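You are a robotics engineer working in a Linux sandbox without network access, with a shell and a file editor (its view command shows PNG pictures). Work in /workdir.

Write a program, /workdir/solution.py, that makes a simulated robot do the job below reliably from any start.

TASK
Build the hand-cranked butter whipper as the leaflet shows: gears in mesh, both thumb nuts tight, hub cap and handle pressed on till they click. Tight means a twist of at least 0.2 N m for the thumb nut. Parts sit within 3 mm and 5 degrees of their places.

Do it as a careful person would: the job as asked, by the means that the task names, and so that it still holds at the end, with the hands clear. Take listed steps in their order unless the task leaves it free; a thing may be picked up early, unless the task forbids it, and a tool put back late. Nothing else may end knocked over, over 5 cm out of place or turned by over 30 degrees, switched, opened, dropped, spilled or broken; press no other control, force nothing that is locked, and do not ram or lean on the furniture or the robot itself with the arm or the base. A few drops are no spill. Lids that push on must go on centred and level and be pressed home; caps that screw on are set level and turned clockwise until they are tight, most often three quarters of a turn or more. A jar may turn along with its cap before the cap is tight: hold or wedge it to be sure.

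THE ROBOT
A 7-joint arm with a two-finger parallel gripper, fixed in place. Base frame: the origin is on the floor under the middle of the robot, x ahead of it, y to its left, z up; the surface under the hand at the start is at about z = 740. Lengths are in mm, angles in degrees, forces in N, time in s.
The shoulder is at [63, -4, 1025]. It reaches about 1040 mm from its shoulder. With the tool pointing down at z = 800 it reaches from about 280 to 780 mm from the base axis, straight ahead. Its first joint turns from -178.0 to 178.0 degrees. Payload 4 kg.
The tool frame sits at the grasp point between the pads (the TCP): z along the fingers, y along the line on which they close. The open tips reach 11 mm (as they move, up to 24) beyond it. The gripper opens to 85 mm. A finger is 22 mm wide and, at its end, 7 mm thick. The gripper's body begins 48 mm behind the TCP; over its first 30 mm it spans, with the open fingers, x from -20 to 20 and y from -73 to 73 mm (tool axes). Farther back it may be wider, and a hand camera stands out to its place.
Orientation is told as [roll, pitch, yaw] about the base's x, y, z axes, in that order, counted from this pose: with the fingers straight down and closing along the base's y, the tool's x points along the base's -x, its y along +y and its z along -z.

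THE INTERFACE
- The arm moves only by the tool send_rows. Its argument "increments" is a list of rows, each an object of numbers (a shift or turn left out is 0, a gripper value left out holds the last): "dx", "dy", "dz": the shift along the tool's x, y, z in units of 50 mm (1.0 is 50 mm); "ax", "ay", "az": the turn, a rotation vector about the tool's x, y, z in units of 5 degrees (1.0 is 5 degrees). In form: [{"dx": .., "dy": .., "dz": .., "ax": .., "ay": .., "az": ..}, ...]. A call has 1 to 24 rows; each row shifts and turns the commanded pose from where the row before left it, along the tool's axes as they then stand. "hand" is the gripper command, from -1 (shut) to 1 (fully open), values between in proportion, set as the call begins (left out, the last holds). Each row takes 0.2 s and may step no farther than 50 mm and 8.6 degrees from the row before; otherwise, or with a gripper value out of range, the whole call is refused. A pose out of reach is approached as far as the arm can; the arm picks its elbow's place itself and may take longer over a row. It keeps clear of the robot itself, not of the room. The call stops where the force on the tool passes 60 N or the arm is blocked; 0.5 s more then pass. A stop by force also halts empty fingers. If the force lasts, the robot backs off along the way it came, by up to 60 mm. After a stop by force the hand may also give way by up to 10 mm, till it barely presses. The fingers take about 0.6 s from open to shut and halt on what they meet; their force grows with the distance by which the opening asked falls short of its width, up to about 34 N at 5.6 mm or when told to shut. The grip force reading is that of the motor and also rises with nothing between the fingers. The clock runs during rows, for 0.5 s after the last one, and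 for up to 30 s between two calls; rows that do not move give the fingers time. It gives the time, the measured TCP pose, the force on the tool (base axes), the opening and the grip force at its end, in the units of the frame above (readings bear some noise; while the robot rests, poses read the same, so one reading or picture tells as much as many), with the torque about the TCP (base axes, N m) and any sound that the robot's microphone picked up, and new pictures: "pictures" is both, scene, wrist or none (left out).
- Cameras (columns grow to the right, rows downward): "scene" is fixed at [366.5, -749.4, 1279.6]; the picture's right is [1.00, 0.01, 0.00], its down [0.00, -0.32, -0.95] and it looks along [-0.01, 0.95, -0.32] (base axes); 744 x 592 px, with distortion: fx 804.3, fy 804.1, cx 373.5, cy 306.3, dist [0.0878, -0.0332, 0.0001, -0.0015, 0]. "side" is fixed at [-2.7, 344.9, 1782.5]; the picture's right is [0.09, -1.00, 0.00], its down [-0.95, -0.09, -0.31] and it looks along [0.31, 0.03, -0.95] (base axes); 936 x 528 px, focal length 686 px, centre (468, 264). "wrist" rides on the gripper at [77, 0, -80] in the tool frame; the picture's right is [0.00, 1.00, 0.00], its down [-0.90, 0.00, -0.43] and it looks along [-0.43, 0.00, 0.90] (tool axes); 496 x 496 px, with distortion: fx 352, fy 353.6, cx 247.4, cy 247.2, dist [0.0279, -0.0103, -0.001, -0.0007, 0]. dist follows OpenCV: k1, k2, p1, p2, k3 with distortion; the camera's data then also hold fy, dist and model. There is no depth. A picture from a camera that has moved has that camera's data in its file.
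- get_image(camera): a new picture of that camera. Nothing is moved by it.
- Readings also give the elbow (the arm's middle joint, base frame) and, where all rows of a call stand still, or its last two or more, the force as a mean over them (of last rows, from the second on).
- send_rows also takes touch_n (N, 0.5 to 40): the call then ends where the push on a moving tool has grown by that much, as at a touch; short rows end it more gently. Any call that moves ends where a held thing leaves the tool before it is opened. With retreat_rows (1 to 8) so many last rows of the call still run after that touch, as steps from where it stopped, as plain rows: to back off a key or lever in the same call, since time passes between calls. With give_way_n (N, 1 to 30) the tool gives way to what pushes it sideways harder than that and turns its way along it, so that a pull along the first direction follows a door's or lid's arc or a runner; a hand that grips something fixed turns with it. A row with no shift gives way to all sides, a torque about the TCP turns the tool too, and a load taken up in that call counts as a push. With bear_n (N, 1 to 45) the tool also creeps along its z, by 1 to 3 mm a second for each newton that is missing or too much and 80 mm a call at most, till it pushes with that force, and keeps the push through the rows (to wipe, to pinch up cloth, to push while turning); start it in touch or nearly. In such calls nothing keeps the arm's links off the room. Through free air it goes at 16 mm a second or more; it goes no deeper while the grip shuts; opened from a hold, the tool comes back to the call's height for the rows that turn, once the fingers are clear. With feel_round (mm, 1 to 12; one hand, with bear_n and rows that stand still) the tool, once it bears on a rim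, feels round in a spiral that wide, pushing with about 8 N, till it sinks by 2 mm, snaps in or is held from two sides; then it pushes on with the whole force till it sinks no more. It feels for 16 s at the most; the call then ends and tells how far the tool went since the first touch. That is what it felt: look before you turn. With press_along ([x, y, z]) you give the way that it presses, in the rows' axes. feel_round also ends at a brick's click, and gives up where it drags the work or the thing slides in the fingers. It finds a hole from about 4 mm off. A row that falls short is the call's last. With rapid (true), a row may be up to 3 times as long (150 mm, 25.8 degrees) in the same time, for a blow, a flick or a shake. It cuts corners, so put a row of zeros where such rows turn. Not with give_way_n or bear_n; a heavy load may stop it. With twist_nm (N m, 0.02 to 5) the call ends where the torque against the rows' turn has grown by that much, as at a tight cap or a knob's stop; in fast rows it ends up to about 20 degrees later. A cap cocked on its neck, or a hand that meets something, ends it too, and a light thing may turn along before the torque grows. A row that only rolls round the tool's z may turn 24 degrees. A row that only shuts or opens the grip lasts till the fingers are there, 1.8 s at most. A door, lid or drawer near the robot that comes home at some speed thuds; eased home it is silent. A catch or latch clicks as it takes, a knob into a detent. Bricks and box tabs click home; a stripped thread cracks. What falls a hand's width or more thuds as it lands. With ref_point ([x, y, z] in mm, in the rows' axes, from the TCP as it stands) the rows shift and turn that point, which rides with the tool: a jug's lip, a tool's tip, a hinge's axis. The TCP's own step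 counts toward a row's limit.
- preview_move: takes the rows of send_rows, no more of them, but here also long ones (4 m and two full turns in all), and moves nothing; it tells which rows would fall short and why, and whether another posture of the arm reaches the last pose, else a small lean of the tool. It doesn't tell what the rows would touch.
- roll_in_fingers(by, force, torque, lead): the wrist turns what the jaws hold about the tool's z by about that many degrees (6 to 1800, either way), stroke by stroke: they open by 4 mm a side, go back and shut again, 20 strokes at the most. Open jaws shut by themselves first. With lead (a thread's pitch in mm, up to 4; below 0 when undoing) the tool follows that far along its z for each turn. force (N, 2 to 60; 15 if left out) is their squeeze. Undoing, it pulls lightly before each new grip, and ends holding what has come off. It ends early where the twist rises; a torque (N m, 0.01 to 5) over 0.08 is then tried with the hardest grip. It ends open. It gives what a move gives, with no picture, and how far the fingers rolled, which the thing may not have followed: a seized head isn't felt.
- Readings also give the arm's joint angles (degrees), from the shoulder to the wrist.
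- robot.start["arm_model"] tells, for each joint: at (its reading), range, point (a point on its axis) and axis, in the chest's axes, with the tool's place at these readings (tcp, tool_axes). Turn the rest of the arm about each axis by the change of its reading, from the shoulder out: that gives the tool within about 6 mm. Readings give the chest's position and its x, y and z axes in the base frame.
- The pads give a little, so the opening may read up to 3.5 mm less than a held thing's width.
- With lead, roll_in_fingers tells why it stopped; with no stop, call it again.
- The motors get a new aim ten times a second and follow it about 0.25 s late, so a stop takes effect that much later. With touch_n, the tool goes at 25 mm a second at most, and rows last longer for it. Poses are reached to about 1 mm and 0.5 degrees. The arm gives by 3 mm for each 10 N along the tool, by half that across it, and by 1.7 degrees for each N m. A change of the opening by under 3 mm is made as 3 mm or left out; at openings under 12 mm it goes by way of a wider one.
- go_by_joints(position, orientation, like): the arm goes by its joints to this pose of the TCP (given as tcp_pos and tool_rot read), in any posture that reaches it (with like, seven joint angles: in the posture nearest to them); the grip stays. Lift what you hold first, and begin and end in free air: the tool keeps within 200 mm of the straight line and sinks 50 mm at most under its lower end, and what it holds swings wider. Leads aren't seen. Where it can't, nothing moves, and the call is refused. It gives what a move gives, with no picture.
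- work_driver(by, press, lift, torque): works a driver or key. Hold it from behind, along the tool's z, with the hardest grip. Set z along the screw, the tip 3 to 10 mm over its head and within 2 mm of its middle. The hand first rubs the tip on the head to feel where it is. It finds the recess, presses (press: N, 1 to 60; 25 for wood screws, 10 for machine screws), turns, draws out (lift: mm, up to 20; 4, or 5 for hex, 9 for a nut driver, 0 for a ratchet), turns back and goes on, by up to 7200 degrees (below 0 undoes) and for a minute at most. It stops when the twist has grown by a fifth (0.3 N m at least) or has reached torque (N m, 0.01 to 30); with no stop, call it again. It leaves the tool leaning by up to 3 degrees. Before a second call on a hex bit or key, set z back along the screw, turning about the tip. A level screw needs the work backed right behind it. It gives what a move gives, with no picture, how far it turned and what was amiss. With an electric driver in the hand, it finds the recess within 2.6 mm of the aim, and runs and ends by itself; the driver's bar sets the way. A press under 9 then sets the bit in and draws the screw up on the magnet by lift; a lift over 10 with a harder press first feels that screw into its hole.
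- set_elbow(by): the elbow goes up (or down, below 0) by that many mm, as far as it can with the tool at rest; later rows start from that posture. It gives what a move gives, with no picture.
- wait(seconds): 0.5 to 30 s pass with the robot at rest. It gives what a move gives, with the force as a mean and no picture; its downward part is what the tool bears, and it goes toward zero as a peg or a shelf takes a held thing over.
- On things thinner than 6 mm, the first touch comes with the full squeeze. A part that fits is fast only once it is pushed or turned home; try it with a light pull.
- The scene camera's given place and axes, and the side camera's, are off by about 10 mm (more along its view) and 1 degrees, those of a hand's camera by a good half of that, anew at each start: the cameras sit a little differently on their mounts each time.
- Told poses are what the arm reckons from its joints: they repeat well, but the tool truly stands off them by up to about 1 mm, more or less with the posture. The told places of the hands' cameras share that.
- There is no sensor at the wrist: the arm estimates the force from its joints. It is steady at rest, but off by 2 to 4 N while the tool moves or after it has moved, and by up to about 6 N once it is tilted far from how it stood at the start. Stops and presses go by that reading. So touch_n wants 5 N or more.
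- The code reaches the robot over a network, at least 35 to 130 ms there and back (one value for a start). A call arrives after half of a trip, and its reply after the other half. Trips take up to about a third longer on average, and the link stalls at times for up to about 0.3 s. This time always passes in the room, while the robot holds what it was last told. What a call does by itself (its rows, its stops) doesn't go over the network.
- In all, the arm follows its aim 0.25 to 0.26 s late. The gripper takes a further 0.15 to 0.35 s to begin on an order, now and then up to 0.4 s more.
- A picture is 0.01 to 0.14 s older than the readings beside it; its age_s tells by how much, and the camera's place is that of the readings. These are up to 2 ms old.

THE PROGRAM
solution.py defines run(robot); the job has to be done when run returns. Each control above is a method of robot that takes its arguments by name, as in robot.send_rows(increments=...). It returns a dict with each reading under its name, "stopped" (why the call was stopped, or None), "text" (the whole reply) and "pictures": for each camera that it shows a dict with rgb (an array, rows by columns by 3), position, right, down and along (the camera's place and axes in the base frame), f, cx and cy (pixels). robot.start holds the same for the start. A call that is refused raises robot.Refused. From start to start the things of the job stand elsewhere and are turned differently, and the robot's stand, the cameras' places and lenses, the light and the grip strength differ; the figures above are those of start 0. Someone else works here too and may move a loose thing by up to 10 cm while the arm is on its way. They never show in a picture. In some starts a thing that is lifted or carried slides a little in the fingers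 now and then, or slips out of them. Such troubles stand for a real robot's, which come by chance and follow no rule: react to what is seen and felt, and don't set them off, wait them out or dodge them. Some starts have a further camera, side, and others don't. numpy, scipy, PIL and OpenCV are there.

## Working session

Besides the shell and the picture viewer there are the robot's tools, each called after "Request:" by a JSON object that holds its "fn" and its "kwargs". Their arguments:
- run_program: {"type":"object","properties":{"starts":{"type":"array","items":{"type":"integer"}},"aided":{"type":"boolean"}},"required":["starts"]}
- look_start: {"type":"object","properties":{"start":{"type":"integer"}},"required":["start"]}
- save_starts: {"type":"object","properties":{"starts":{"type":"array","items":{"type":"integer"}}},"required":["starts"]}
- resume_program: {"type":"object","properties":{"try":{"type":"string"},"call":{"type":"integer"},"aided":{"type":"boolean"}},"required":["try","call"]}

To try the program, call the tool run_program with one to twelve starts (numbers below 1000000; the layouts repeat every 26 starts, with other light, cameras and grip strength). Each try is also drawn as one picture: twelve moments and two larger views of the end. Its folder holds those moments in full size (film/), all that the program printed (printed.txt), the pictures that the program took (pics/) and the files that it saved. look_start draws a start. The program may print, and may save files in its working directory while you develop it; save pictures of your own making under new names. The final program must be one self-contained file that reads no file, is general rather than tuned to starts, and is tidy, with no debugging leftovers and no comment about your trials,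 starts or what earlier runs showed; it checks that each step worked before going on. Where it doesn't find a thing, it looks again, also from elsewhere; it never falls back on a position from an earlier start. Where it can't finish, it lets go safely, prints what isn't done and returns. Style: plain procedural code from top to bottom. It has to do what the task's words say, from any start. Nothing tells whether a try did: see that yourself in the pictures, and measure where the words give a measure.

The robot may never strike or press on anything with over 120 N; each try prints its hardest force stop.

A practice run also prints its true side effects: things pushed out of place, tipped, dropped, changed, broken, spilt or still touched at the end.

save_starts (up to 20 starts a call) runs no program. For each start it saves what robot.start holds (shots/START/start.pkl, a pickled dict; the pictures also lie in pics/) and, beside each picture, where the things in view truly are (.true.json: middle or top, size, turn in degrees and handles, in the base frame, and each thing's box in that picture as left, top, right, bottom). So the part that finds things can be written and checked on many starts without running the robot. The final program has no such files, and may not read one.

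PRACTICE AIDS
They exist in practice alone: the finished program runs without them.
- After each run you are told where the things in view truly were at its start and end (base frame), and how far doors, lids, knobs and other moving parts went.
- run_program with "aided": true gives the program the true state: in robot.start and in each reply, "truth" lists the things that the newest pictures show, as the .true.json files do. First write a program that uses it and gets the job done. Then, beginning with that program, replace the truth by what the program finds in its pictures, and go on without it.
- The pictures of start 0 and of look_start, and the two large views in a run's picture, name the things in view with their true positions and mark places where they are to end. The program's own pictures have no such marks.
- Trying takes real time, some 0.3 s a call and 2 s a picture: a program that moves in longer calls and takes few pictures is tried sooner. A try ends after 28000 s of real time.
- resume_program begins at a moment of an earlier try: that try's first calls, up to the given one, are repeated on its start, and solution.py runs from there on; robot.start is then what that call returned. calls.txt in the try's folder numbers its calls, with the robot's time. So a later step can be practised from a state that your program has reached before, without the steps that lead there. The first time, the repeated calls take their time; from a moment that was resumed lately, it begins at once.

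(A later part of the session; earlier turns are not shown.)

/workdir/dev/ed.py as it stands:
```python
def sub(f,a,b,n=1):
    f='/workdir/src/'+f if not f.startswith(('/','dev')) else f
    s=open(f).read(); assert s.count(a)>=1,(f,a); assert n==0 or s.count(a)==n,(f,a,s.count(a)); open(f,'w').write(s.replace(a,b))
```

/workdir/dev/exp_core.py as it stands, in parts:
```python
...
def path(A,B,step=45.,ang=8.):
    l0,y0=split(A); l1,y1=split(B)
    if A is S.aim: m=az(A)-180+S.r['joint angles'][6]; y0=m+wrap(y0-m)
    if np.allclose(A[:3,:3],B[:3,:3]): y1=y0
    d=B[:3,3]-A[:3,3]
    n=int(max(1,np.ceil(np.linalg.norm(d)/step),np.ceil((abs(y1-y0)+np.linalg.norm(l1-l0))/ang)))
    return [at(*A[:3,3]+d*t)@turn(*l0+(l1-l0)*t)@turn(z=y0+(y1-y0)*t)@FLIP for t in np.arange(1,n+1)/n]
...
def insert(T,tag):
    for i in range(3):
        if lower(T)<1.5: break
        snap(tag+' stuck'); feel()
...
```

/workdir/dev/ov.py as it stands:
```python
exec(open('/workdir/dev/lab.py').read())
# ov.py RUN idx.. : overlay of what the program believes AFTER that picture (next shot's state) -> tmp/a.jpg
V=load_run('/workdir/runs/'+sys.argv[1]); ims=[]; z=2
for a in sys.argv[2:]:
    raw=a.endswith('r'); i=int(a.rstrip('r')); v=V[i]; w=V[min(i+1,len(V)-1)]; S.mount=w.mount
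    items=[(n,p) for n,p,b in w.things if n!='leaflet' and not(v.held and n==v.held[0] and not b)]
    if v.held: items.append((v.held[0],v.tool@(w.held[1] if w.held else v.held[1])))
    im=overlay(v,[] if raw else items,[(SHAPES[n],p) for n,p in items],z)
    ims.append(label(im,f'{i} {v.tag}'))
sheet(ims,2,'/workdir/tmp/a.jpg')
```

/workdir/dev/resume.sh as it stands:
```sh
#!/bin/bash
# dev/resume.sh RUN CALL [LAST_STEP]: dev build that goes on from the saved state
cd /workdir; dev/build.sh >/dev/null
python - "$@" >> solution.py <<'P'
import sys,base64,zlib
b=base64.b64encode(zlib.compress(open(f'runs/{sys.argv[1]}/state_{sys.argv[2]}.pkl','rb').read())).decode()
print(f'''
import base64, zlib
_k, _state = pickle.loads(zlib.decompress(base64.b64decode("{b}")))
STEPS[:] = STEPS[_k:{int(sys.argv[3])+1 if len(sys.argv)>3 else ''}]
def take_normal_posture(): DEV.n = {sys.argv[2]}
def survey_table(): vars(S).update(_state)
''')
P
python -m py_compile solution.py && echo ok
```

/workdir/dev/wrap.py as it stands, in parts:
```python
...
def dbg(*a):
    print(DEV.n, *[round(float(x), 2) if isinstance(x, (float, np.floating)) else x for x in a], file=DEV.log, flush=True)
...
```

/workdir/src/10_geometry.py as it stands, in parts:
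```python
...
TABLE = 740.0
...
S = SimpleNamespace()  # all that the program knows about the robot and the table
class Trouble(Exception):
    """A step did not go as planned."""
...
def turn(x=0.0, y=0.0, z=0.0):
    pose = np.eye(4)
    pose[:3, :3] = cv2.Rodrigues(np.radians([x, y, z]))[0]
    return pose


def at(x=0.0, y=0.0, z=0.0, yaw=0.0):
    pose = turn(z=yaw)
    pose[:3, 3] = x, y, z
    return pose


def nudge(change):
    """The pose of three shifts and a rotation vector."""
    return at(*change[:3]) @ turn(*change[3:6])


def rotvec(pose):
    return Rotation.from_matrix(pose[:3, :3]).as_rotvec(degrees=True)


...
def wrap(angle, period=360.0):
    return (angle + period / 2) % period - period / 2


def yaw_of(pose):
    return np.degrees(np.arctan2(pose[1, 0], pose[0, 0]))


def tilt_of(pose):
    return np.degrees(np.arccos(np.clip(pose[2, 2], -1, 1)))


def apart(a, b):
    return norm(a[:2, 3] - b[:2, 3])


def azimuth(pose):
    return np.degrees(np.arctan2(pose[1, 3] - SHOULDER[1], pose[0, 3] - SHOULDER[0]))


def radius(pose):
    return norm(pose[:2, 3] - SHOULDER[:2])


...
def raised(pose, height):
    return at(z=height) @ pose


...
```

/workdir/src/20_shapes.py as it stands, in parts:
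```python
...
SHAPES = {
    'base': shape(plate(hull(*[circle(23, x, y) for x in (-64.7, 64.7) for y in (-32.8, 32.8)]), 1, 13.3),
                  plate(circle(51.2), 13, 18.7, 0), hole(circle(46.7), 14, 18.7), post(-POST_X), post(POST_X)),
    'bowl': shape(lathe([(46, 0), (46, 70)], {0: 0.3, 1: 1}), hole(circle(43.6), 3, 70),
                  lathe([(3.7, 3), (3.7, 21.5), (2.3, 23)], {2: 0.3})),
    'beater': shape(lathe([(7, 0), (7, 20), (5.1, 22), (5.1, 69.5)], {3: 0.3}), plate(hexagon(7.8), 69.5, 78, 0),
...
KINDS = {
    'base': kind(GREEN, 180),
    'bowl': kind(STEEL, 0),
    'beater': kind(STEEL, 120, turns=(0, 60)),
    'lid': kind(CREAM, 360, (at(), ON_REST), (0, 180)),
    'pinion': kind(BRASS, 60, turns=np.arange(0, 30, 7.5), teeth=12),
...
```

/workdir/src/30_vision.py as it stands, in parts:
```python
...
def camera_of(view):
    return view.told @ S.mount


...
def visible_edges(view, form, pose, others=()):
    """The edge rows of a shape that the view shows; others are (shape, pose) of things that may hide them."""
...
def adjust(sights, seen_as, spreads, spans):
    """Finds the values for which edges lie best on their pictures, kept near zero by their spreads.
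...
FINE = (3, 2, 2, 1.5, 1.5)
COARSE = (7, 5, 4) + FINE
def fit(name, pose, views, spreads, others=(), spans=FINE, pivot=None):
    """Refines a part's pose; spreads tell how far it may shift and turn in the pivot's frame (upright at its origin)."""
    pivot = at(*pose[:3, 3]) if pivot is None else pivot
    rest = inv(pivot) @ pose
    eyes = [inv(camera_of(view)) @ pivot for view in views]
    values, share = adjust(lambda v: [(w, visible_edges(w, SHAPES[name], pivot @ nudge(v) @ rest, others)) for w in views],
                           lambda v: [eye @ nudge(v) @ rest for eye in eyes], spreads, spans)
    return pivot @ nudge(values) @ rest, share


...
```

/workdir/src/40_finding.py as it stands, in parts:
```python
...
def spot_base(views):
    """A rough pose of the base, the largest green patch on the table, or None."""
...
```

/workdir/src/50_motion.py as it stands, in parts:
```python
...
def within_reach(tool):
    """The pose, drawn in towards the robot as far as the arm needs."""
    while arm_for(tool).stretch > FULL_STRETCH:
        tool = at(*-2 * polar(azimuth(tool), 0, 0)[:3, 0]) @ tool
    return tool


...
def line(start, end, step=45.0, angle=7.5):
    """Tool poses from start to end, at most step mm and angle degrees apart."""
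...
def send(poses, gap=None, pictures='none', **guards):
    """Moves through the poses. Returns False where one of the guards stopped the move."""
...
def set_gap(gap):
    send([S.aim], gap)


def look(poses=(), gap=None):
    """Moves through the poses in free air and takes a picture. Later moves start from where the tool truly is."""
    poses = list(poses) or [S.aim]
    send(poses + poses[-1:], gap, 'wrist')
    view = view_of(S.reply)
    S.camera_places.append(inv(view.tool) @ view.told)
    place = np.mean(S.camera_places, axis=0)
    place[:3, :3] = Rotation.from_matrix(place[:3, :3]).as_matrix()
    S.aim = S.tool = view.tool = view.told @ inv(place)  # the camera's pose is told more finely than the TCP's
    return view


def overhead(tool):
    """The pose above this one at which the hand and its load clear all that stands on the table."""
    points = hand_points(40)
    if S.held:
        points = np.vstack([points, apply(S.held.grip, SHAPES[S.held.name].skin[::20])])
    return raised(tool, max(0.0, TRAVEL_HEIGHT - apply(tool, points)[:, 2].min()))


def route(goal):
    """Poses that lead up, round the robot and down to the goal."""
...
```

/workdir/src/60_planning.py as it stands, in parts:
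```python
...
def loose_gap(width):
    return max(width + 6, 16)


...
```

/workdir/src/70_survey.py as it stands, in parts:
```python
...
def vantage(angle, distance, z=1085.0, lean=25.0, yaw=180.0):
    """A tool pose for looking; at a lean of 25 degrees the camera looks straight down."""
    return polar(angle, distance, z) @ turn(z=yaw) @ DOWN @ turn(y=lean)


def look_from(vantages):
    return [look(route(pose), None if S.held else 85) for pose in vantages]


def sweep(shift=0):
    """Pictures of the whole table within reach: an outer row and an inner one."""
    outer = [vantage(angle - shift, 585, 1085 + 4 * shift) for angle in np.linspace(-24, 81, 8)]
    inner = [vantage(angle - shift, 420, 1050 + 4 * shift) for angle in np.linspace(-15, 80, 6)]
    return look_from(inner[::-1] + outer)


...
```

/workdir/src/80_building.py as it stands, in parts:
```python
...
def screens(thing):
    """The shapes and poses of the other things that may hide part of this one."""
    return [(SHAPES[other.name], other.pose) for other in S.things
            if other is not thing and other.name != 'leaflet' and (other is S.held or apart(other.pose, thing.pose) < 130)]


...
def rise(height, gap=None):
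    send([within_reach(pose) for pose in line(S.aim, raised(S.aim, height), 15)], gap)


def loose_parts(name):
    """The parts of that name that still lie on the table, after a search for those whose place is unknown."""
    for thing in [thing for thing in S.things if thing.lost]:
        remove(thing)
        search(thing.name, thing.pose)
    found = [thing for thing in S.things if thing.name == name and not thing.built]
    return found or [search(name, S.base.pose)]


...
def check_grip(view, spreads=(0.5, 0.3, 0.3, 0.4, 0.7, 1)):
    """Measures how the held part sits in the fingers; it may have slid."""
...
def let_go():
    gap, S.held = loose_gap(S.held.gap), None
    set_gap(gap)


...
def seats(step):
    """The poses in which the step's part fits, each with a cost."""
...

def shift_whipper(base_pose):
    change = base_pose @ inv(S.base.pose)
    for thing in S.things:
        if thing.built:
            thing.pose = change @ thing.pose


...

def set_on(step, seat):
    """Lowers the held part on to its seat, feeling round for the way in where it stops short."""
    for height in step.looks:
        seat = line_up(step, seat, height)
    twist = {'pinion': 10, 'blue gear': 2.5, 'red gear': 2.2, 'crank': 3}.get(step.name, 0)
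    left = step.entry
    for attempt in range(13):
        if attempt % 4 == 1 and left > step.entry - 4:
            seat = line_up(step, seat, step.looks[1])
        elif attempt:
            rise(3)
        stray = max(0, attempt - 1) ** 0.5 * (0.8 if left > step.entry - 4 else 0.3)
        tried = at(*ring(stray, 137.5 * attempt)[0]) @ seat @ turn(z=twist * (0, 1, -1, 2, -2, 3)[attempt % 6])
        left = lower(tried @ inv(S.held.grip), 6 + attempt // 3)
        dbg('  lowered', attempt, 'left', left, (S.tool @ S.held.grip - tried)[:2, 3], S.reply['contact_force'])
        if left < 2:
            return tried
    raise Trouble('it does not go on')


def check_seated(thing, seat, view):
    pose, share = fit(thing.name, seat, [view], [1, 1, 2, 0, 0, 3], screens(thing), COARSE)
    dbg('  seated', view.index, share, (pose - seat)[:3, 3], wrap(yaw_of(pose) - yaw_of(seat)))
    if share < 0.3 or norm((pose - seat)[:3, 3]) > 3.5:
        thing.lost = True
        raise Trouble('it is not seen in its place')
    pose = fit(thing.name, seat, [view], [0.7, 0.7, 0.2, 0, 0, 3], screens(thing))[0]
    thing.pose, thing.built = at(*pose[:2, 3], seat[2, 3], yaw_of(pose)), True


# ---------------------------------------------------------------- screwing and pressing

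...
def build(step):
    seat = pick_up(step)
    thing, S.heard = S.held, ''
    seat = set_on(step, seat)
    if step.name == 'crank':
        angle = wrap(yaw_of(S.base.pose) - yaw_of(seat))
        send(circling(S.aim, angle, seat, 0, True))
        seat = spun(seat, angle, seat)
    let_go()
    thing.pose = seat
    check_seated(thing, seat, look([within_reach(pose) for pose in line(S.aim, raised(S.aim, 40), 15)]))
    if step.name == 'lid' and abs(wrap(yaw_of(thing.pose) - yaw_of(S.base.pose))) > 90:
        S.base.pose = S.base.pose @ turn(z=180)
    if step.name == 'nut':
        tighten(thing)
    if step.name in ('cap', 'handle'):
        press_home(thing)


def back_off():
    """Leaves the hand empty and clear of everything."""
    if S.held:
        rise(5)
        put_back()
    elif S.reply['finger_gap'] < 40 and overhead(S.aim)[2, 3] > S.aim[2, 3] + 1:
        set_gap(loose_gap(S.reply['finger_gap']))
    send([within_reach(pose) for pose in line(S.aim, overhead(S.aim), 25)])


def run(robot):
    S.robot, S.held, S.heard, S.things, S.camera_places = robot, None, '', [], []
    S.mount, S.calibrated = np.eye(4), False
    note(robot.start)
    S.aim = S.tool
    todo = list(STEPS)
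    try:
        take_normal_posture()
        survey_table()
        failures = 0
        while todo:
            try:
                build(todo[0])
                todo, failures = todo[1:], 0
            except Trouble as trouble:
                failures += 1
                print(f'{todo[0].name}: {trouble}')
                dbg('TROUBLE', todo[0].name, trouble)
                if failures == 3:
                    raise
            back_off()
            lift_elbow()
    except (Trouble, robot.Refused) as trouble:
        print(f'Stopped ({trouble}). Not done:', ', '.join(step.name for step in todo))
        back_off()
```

```bash
cd /workdir; cat runs/027_start0/log.txt | cut -c1-110
```

```text
1 route          [ 0.14  0.16 -0.2 ] [-0.1 -0.   0.2] [0.4, -1.0, -0.3] 4.5
2 rest           [-0.02  0.04 -0.1 ] [-0.1 -0.1  0.3] [0.4, -0.9, -0.4] 0.9
3 down40         [-0.4 -0.1 -0.3] [-0.2 -0.   0.3] [-0.9, -0.5, 0.8] 2.26
4 rest           [-0.09 -0.38  0.5 ] [-0.2 -0.1  0.3] [-1.2, -0.7, 1.1] 0.85
5 rest5          [-0.15 -0.29  0.4 ] [-0.2 -0.1  0.3] [-1.2, -0.8, 1.1] 1.46
6 down9          [-0.39  0.39  0.5 ] [-0.1 -0.   0.3] [1.1, -1.3, 1.1] 0.78
7 down5 slow     [-0.17 -0.43  0.2 ] [-0.2 -0.1  0.3] [0.1, -1.5, 1.2] 0.81
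8 down20 slow    [ 0.11  0.38 -0.5 ] [-0.1 -0.   0.3] [0.2, -0.5, 1.1] 2.34
9 x+0.7          [-0.47  0.21  0.  ] [-0.2 -0.1  0.3] [0.2, -0.5, 1.1] 0.8
10 x+0.7          [ 0.28 -0.11  0.2 ] [-0.2 -0.   0.2] [0.7, -0.9, 0.8] 0.8
11 x+0.7          [-0.34 -0.06  0.4 ] [-0.2 -0.1  0.3] [0.6, -0.9, 0.9] 0.95
12 x-0.7          [ 0.36 -0.06  0.4 ] [-0.2 -0.1  0.2] [0.7, -0.9, 0.9] 1.14
13 x-0.7          [ 1.06 -0.06  0.4 ] [-0.2 -0.1  0.3] [0.7, -0.9, 0.9] 1.16
14 x-0.7          [0.06 0.1  0.3 ] [-0.2 -0.1  0.3] [-0.1, 0.1, -0.3] 1.88
15 x-0.7          [ 0.3  -0.47  0.3 ] [-0.2 -0.1  0.3] [-1.0, -0.4, 1.2] 0.75
16 down5 slow     [-0.24  0.49  0.6 ] [-0.2 -0.   0.3] [-1.5, -1.9, 1.0] 0.85
17 y+0.7          [0.35 0.33 0.6 ] [-0.2 -0.1  0.3] [-0.8, -2.2, 0.8] 0.58
18 y+0.7          [-0.19  0.23  0.5 ] [-0.2 -0.1  0.3] [-0.4, -2.1, 0.2] 0.63
19 y+0.7          [-0.08 -0.63  0.6 ] [-0.2 -0.1  0.2] [-0.5, -2.1, 0.2] 0.75
20 y-0.7          [-0.07  0.07  0.5 ] [-0.2 -0.1  0.2] [-0.5, -2.0, 0.2] 1.72
21 y-0.7          [ 0.72 -0.02  0.3 ] [-0.2 -0.1  0.2] [-0.8, -0.4, 0.5] 1.06
22 y-0.7          [-0.54  0.04  0.4 ] [-0.2 -0.1  0.2] [-0.2, -1.2, 0.6] 1.1
23 y-0.7          [ 0.39 -0.07  0.5 ] [-0.2 -0.1  0.3] [-0.8, -0.6, 0.6] 1.11
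24 down5 slow     [-0.16  0.03 -0.2 ] [-0.1 -0.   0.2] [0.4, -0.3, 1.2] 1.35
25 up3            [ 0.17 -0.1   0.4 ] [-0.2 -0.1  0.2] [-1.0, -0.5, 1.0] 1.09
26 down3          [ 0.17 -0.1  -0.5 ] [-0.1 -0.   0.3] [-0.2, -0.5, 1.0] 1.7
27 up8            [0.08 0.2  0.2 ] [-0.2 -0.1  0.2] [0.7, -0.5, -0.7] 0.83
28 down3          [ 0.22  0.18 -0.1 ] [-0.2 -0.   0.3] [-0.2, -1.1, 0.1] 0.82
29 down3          [-0.22  0.11 -0.1 ] [-0.1 -0.   0.3] [-0.7, -1.0, 0.9] 0.82
30 y5             [0.   0.03 0.2 ] [-0.2 -0.1  0.3] [0.4, -0.4, 1.2] 0.82
31 down10         [0.5  0.01 0.4 ] [-0.2  0.   0.3] [-0.7, 0.3, 1.5] 1.28
32 y-5            [-0.23  0.47  0.3 ] [-0.1 -0.1  0.3] [-0.5, 0.3, 0.9] 1.73
33 down10         [-0.16  0.03  0.3 ] [-0.1 -0.   0.3] [-0.6, -1.3, 0.4] 1.34
34 up20           [-0.18 -0.47 -0.4 ] [-0.2 -0.   0.2] [-0.4, 0.0, 0.0] 0.91
35 x5             [-0.27 -0.33  0.3 ] [-0.2 -0.1  0.2] [0.0, -1.6, 0.7] 0.88
36 down10         [0.29 0.43 0.3 ] [-0.1 -0.   0.3] [-0.5, 1.2, 1.6] 1.32
37 x-5            [0.22 0.18 0.2 ] [-0.1 -0.1  0.3] [0.5, 0.1, 0.1] 1.07
38 down10         [ 0.31 -0.13  0.6 ] [-0.1 -0.   0.3] [-0.5, 0.7, 1.3] 1.89
39 yaw1           [0.34 0.01 0.8 ] [-0.1  0.   0.2] [-0.3, 0.1, 0.3] 0.65
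40 yaw1           [0.34 0.01 0.7 ] [-0.1  0.   0.2] [0.4, 0.1, 0.9] 0.63
41 yaw-1          [ 0.31 -0.13  0.6 ] [-0.2  0.  -0.3] [0.5, -0.6, 0.3] 0.63
42 yaw-1          [ 0.37 -0.21  0.6 ] [-0.2  0.  -0.3] [0.4, 0.6, 1.8] 0.8
43 yaw-1          [ 0.31 -0.13  0.7 ] [-0.2 -0.   0.1] [-1.0, -0.7, 1.7] 0.64
44 route          [-0.02 -0.17  1.2 ] [0.1  0.2  0.23] [-0.2, 0.5, 0.7] 2.12
45 rest           [-0.05  0.05  1.2 ] [0.1  0.2  0.23] [-0.4, 0.6, 0.5] 0.77
46 down40         [0.42 0.25 1.  ] [0.1  0.2  0.23] [-0.3, -0.9, 1.4] 1.33
47 rest           [-0.3  -0.13  1.1 ] [0.1  0.2  0.23] [-0.3, -1.1, 0.2] 1.2
48 rest5          [-0.3  -0.13  1.  ] [0.1  0.2  0.23] [-0.3, -1.1, 0.2] 1.49
49 down9          [ 0.01 -0.03  1.2 ] [0.1  0.2  0.23] [-0.5, 0.6, 0.7] 1.85
50 down5 slow     [0.09 0.02 0.4 ] [0.1  0.2  0.23] [0.4, -0.7, 1.3] 1.23
51 down20 slow    [-0.11  0.13  0.4 ] [0.1  0.2  0.23] [-0.3, 0.0, 0.6] 1.78
52 x+0.7          [-0.75  0.05  0.8 ] [0.1  0.2  0.23] [-0.3, 0.0, 0.5] 0.73
53 x+0.7          [ 0.08 -0.22  1.6 ] [0.1  0.2  0.23] [0.0, -0.6, 1.6] 1.05
54 x+0.7          [0.31 0.55 1.2 ] [0.1  0.2  0.23] [-1.0, -0.7, 1.4] 1.76
55 x-0.7          [-0.12 -0.12  1.1 ] [0.1  0.2  0.23] [0.2, 0.1, -0.2] 1.11
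56 x-0.7          [-0.78 -0.09  0.6 ] [0.1  0.2  0.23] [0.8, -0.7, 0.8] 0.86
57 x-0.7          [ 0.42 -0.11  0.3 ] [0.1  0.2  0.23] [-0.3, -0.3, 1.1] 1.21
58 x-0.7          [-0.16  0.33  0.6 ] [0.1  0.1  0.23] [0.4, 0.0, 1.7] 1.08
59 down5 slow     [-0.07  0.03  0.9 ] [0.1  0.2  0.23] [0.9, -0.1, 0.9] 1.35
60 y+0.7          [-0.7   0.23  0.8 ] [0.1  0.2  0.23] [1.3, -0.7, 0.9] 1.48
61 y+0.7          [-0.67 -0.69  0.9 ] [0.1  0.2  0.23] [1.2, -0.7, 0.9] 0.99
62 y+0.7          [-0.6   0.25  1.  ] [0.1  0.2  0.23] [1.0, -1.2, 1.0] 0.97
63 y-0.7          [-0.62  0.81  1.1 ] [0.1  0.2  0.23] [1.0, -1.3, 1.1] 0.94
64 y-0.7          [0.12 0.44 1.1 ] [0.1  0.2  0.23] [0.9, -0.5, 1.5] 1.12
65 y-0.7          [-0.23 -0.44  0.9 ] [0.1  0.2  0.23] [0.3, -0.2, 1.9] 0.73
66 y-0.7          [-0.2   0.39  1.1 ] [0.1  0.2  0.23] [0.3, -0.1, 1.8] 0.67
67 down5 slow     [-0.46  0.58  0.4 ] [0.1  0.2  0.23] [-0.5, -0.1, 2.0] 2.07
68 up3            [-0.18  0.53  1.2 ] [0.1  0.1  0.23] [-1.0, -0.5, 2.0] 1.03
69 down3          [-0.26  0.48  0.1 ] [0.1  0.2  0.23] [-0.1, -1.3, 0.7] 1.02
70 up8            [-0.15 -0.55  0.8 ] [0.1  0.2  0.23] [-1.5, -0.7, 1.2] 0.87
71 down3          [-0.09  0.23  1.  ] [0.1  0.2  0.23] [0.5, 0.0, 1.5] 1.07
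72 down3          [-0.61  0.11  0.1 ] [0.1  0.2  0.23] [-0.1, -0.1, 2.1] 1.03
73 y5             [-0.09  0.47  1.2 ] [0.1  0.1  0.23] [0.1, -0.5, 1.8] 1.78
74 down10         [-0.04  0.39  0.7 ] [0.1  0.2  0.23] [-0.5, -0.1, 2.3] 1.48
75 y-5            [-0.3  -0.16  0.7 ] [0.1  0.2  0.23] [-0.2, 0.0, 2.1] 0.95
76 down10         [ 0.08 -0.01  0.5 ] [0.1  0.2  0.23] [-0.8, -0.9, 1.8] 1.51
77 up20           [-0.28 -0.02  1.3 ] [0.1  0.1  0.23] [-1.1, -0.5, 1.7] 1.23
78 x5             [0.13 0.1  0.9 ] [0.1  0.2  0.23] [-0.6, -0.9, 1.7] 2.28
79 down10         [-0.03 -0.01  1.1 ] [0.1  0.2  0.23] [0.2, 0.6, 1.3] 1.88
80 x-5            [-0.51  0.3   1.6 ] [0.1  0.1  0.23] [0.0, -0.5, 0.8] 1.29
81 down10         [-0.03  0.15  1.  ] [0.1  0.2  0.23] [0.9, -0.5, 0.5] 1.67
82 yaw1           [-0.37  0.28  0.8 ] [ 0.11 -0.2   0.17] [-0.2, -0.9, 1.7] 1.01
83 yaw1           [-0.2   0.39  1.2 ] [-0.17 -0.2   0.13] [-0.5, -0.4, 2.3] 0.94
84 yaw-1          [ 0.35 -0.56  1.1 ] [ 0.11 -0.2  -0.03] [-0.4, -1.1, 1.3] 2.05
85 yaw-1          [0.3  0.02 0.9 ] [0.1  0.2  0.13] [0.4, -1.0, 1.3] 1.15
86 yaw-1          [-0.17  0.17  0.3 ] [-0.01 -0.    0.16] [-0.1, -0.8, 1.6] 0.7
88 route          [-0.51 -0.3   1.1 ] [-0.08 -0.2  -0.05] [-0.4, 0.2, 0.0] 8.02
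89 rest           [-0.4 -0.1  1.3] [-0.02 -0.28 -0.05] [-0.4, 0.2, 0.0] 1.22
90 down40         [ 0.1  -0.12  1.4 ] [-0.02 -0.28 -0.05] [-1.3, 0.1, 0.1] 1.47
91 rest           [-0.01 -0.32  1.2 ] [-0.02 -0.28 -0.05] [-1.1, 0.3, -0.6] 0.99
92 rest5          [-0.01 -0.32  1.1 ] [-0.02 -0.28 -0.05] [-1.1, 0.3, -0.6] 1.84
93 down9          [ 0.07 -0.26  1.  ] [-0.01 -0.14 -0.07] [-0.9, -0.2, 2.2] 1.88
94 down5 slow     [0.48 0.03 1.1 ] [-0.01 -0.14 -0.07] [-0.2, -0.9, 2.0] 1.18
95 down20 slow    [-0.11  0.35  1.4 ] [-0.02 -0.28 -0.05] [-1.9, 0.1, 0.7] 1.85
96 x+0.7          [-0.32  0.69  1.2 ] [-0.08 -0.2  -0.05] [-1.2, 0.0, 1.2] 1.0
97 x+0.7          [-0.27 -0.38  1.  ] [-0.02 -0.28 -0.05] [-1.3, -0.3, 0.3] 0.92
98 x+0.7          [-0.13  0.34  0.9 ] [-0.02 -0.28 -0.05] [-0.8, -0.6, 0.8] 2.04
99 x-0.7          [0.51 0.42 0.9 ] [-0.02 -0.28 -0.05] [-0.8, -0.5, 0.8] 1.15
100 x-0.7          [ 0.65 -0.34  1.1 ] [ 0.05 -0.22 -0.07] [-0.9, -0.3, 1.3] 1.13
101 x-0.7          [0.55 0.8  1.2 ] [-0.02 -0.28 -0.05] [-1.0, -0.5, 0.4] 0.95
102 x-0.7          [0.62 0.12 1.4 ] [-0.02 -0.28 -0.05] [-1.4, -0.5, 1.2] 0.96
103 down5 slow     [0.73 0.32 1.4 ] [-0.02 -0.28 -0.05] [0.4, -0.9, 1.2] 1.52
104 y+0.7          [0.19 0.22 1.2 ] [-0.02 -0.28 -0.05] [0.0, 0.1, 0.7] 1.04
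105 y+0.7          [ 0.33 -0.51  1.2 ] [-0.02 -0.28 -0.05] [0.0, 0.0, 0.6] 2.0
106 y+0.7          [0.52 0.27 1.3 ] [-0.02 -0.28 -0.05] [-0.6, -0.9, 0.3] 0.9
107 y-0.7          [-0.   -0.73  1.1 ] [-0.01 -0.14 -0.07] [-0.4, 0.1, 0.4] 0.84
108 y-0.7          [0.11 0.16 1.3 ] [-0.02 -0.28 -0.05] [-0.4, 0.2, 0.3] 0.94
109 y-0.7          [0.98 0.13 1.2 ] [-0.02 -0.28 -0.05] [0.0, -0.5, -0.4] 1.07
110 y-0.7          [-0.08  0.09  1.  ] [ 0.05 -0.22 -0.07] [-0.8, 0.2, 0.3] 0.99
111 down5 slow     [-0.23  0.47  1.4 ] [-0.02 -0.28 -0.05] [-1.6, -0.5, 0.6] 1.34
112 up3            [-0.24 -0.03  1.6 ] [-0.02 -0.28 -0.05] [-0.3, 0.1, 0.4] 1.97
113 down3          [0.16 0.26 0.8 ] [ 0.05 -0.22 -0.07] [-0.7, 0.1, -0.6] 1.12
114 up8            [0.11 0.34 1.3 ] [-0.02 -0.28 -0.05] [-0.3, -0.1, -0.3] 1.13
115 down3          [-0.07  0.59  0.8 ] [-0.01 -0.14 -0.07] [-0.9, 0.0, 1.2] 0.83
116 down3          [-0.11  0.31  1.2 ] [ 0.05 -0.22 -0.07] [-0.5, 0.3, 0.3] 0.82
117 y5             [ 0.11 -0.14  1.  ] [-0.08 -0.2  -0.05] [-0.5, -0.8, 0.5] 1.15
118 down10         [-0.03  0.25  0.9 ] [-0.01 -0.14 -0.07] [0.2, -0.1, 0.2] 1.49
119 y-5            [0.3  0.23 1.4 ] [ 0.05 -0.22 -0.07] [-0.9, -0.4, -1.0] 2.07
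120 down10         [0.66 0.24 1.3 ] [-0.02 -0.28 -0.05] [-1.0, -0.4, 0.1] 1.4
121 up20           [-0.3   0.05  0.5 ] [-0.01 -0.14 -0.07] [-0.5, 0.0, -0.2] 1.13
122 x5             [-0.39 -0.17  1.6 ] [-0.02 -0.28 -0.05] [-1.2, -1.5, 0.4] 1.08
123 down10         [-0.07  0.42  0.7 ] [-0.01 -0.14 -0.07] [1.1, 0.3, -0.7] 1.52
124 x-5            [-0.94  0.09  0.6 ] [-0.01 -0.14 -0.07] [0.0, 0.4, 0.5] 1.03
125 down10         [-0.1  -0.41  0.7 ] [-0.01 -0.14 -0.07] [-1.2, -0.6, 1.0] 1.45
126 yaw1           [ 0.16 -0.6   1.2 ] [ 0.19 -0.1  -0.08] [-0.2, 0.4, 0.9] 2.31
127 yaw1           [ 0.02 -0.58  1.2 ] [-0.04 -0.15 -0.18] [-0.5, 0.2, 0.7] 1.08
128 yaw-1          [ 0.07 -0.3   0.9 ] [ 0.26 -0.04 -0.01] [-0.7, 0.9, 1.2] 1.26
129 yaw-1          [-0.13 -0.19  1.  ] [ 0.05 -0.22 -0.07] [-0.4, 0.2, 1.2] 1.2
130 yaw-1          [-0.01 -0.36  1.  ] [ 0.21 -0.08  0.03] [-1.8, 0.3, 0.1] 1.11
```

```bash
cd /workdir
python - <<'E'
import sys; sys.path.insert(0,'dev'); from ed import sub
sub('50_motion.py','''    """Moves through the poses in free air and takes a picture. Later moves start from where the tool truly is."""''','''    """Moves through the poses in free air and takes a picture."""''')
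sub('50_motion.py','''    S.aim = S.tool = view.tool = view.told @ inv(place)  # the camera's pose is told more finely than the TCP's
''','''    S.tool = view.tool = view.told @ inv(place)  # the camera's pose is told more finely than the TCP's
    miss = inv(S.aim) @ S.tool
    S.aim = S.aim @ nudge(0.25 * np.r_[miss[:3, 3], rotvec(miss)])  # most of a miss is scatter, the rest is drift
''')
s=open('src/80_building.py').read()
a=s.index('def shift_whipper'); b=s.index('def set_on')
s=s[:a]+'''def shift_whipper(change):
    for thing in S.things:
        if thing.built:
            thing.pose = change @ thing.pose


def fit_whipper(view, spread, spans):
    """How far all that is built has moved as one, and the share of its edges that the view bears out."""
    parts = [thing for thing in S.things if thing.built]
    edges = [(view, visible_edges(view, SHAPES[part.name], part.pose, screens(part))) for part in parts]
    eye, rests = inv(camera_of(view)) @ S.base.pose, [inv(S.base.pose) @ part.pose for part in parts]
    values, share = adjust(lambda v: edges, lambda v: [eye @ at(*v) @ rest for rest in rests],
                           [spread, spread, 0, 0.7 * spread], spans)
    return S.base.pose @ at(*values) @ inv(S.base.pose), share


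def inspect_whipper():
    """Looks straight down on the whipper with the empty hand and measures where it stands. Returns the view."""
    for attempt in range(3):
        view, = look_from([vantage(azimuth(S.base.pose), radius(S.base.pose) - 30, TABLE + 225)])
        change, share = fit_whipper(view, 3, COARSE)
        dbg('  whipper', view.index, share, (change @ S.base.pose - S.base.pose)[:3, 3], yaw_of(change))
        if share > 0.33:
            shift_whipper(change)
            return view
        rough = spot_base(sweep(7 * attempt))
        if rough is not None:
            rough = rough @ turn(z=180 * (abs(wrap(yaw_of(rough) - yaw_of(S.base.pose))) > 90))
            shift_whipper(rough @ inv(S.base.pose))
    raise Trouble('the whipper is nowhere to be seen')


def line_up(step, seat, height):
    """Holds the part over its seat and looks at both. Returns the seat as the picture shows it."""
    above = raised(seat @ inv(S.held.grip), height)
    view = look(route(above) if apart(above, S.aim) > 10 else [within_reach(pose) for pose in line(S.aim, above, 15)])
    check_grip(view)
    change, share = fit_whipper(view, 0.05, FINE)
    moved, better = fit_whipper(view, 3, COARSE)
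    dbg('  whipper', share, (change @ seat - seat)[:2, 3], yaw_of(change), 'free', better, (moved @ seat - seat)[:2, 3], yaw_of(moved))
    if better < 0.2:
        raise Trouble('the whipper is no longer where it was')
    shift_whipper(moved if better > share + 0.15 else change)
    seat = min([pose for pose, _ in seats(step)], key=lambda pose: abs(wrap(yaw_of(pose) - yaw_of(seat))))
    dbg('  off', (S.held.pose - seat)[:3, 3], rotvec(S.held.pose @ inv(seat)))
    return seat


'''+s[b:]
a=s.index('def check_seated'); b=s.index('# ---------------------------------------------------------------- screwing')
s=s[:a]+'''def check_seated(thing):
    """Makes sure that the part sits where it was let go, and measures how it and the gears have settled."""
    view, seat = inspect_whipper(), thing.pose
    pose, share = fit(thing.name, seat, [view], [1, 1, 1, 0, 0, 3], screens(thing), COARSE)
    dbg('  seated', share, (pose - seat)[:3, 3], wrap(yaw_of(pose) - yaw_of(seat)))
    if share < 0.3 or norm((pose - seat)[:3, 3]) > 3.5:
        thing.lost = True
        raise Trouble('it is not seen in its place')
    thing.built = True
    for part in S.things:
        if part is thing or part.built and part.name in ('lid', 'pinion', 'blue gear', 'red gear', 'crank'):
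            spread = 0.7 if part is thing else 0.1
            pose, share = fit(part.name, part.pose, [view], [spread, spread, 0, 0, 0, 3], screens(part))
            dbg('    settled', part.name, share, (pose - part.pose)[:2, 3], wrap(yaw_of(pose) - yaw_of(part.pose)))
            if share > 0.3:
                part.pose = pose


'''+s[b:]
open('src/80_building.py','w').write(s)
sub('80_building.py','''    for height in step.looks:
        seat = line_up(step, seat, height)
''','''    seat = line_up(step, seat, step.looks[0])
''')
sub('80_building.py','''    check_seated(thing, seat, look([within_reach(pose) for pose in line(S.aim, raised(S.aim, 40), 15)]))
''','''    go_up()
    check_seated(thing)
''')
sub('80_building.py','''        set_gap(loose_gap(S.reply['finger_gap']))
    send([within_reach(pose) for pose in line(S.aim, overhead(S.aim), 25)])
''','''        set_gap(loose_gap(S.reply['finger_gap']))
    go_up()
''')
sub('80_building.py','''def loose_parts(name):''','''def go_up():
    height = overhead(S.aim)[2, 3] - S.aim[2, 3]
    if height > 1:
        rise(height)


def loose_parts(name):''')
sub('80_building.py','''    gap, S.held = loose_gap(S.held.gap), None
    set_gap(gap)
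''','''    gap, S.held = loose_gap(S.held.gap), None
    send([raised(S.aim, S.tool[2, 3] - S.aim[2, 3])], gap)
''')
sub('80_building.py','''                if failures == 3:
                    raise
            back_off()
''','''                if failures == 3:
                    raise
                back_off()
                inspect_whipper()
            go_up()
''')
sub('30_vision.py','''    rest = inv(pivot) @ pose
''','''    rest = inv(pivot) @ pose
    if name in KINDS and not KINDS[name].period and tilt_of(pose) < 45:
        spreads = [*spreads[:5], 0]
''')
E
dev/resume.sh 026_start0 19
```

```text
ok
```

Request:
{"fn": "resume_program", "kwargs": {"try": "026_start0", "call": 19, "aided": true}}

```text
start 0: the program ran to its end; ended at 741 s after 301 calls; force stops 0; side effects: none; picture: runs/028_start0/film.png
truly, at the start (base frame, mm): whipper base middle [305.0, 546.0, 807.0], turned -129.0 degrees; whipper bowl middle [53.0, 608.0, 775.0], turned 44.0 degrees; geared lid middle [148.0, 766.0, 772.0], turned 36.0 degrees; bridge bar middle [603.0, 305.0, 755.0], turned 43.0 degrees; wire beater middle [233.0, 653.0, 780.0], turned 28.0 degrees; brass pinion middle [408.0, 498.0, 745.0], turned -136.0 degrees; blue double gear middle [287.0, 360.0, 751.0], turned 127.0 degrees; red crank gear middle [383.0, 277.0, 767.0], turned -106.0 degrees; crank arm middle [273.0, 722.0, 753.0], turned -48.0 degrees; black spacer sleeve middle [472.0, 201.0, 753.0], turned 69.0 degrees; black spacer sleeve middle [475.0, 267.0, 753.0], turned 85.0 degrees; thumb nut middle [424.0, 217.0, 746.0], turned 47.0 degrees; thumb nut middle [479.0, 398.0, 746.0], turned 141.0 degrees; black hub cap middle [517.0, 360.0, 746.0], turned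 102.0 degrees; wooden crank handle middle [504.0, 481.0, 753.0], turned 101.0 degrees; bar rest middle [603.0, 305.0, 746.0], turned -47.0 degrees
truly, at the end (base frame, mm): whipper base middle [305.0, 546.0, 807.0], turned -129.0 degrees; whipper bowl middle [305.0, 546.0, 789.0], turned 31.0 degrees; geared lid middle [305.0, 547.0, 844.0], turned -129.0 degrees; bridge bar middle [305.0, 546.0, 859.0], turned -130.0 degrees; wire beater middle [301.0, 549.0, 800.0], turned -30.0 degrees; brass pinion middle [305.0, 547.0, 835.0], turned -90.0 degrees; blue double gear middle [330.0, 520.0, 842.0], turned -168.0 degrees; red crank gear middle [290.0, 528.0, 870.0], turned -70.0 degrees; crank arm middle [274.0, 509.0, 890.0], turned -130.0 degrees; black spacer sleeve middle [261.0, 493.0, 843.0], turned 87.0 degrees; black spacer sleeve middle [348.0, 598.0, 843.0], turned 114.0 degrees; thumb nut middle [348.0, 599.0, 868.0], turned 54.0 degrees; thumb nut middle [262.0, 494.0, 868.0], turned 132.0 degrees; black hub cap middle [289.0, 527.0, 896.0], turned 116.0 degrees; wooden crank handle middle [256.0, 488.0, 903.0], turned -88.0 degrees; whipper leaflet middle [529.0, 703.0, 873.0], turned -45.0 degrees
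calls 320 pics 74 real 2123 clock 740.7
```

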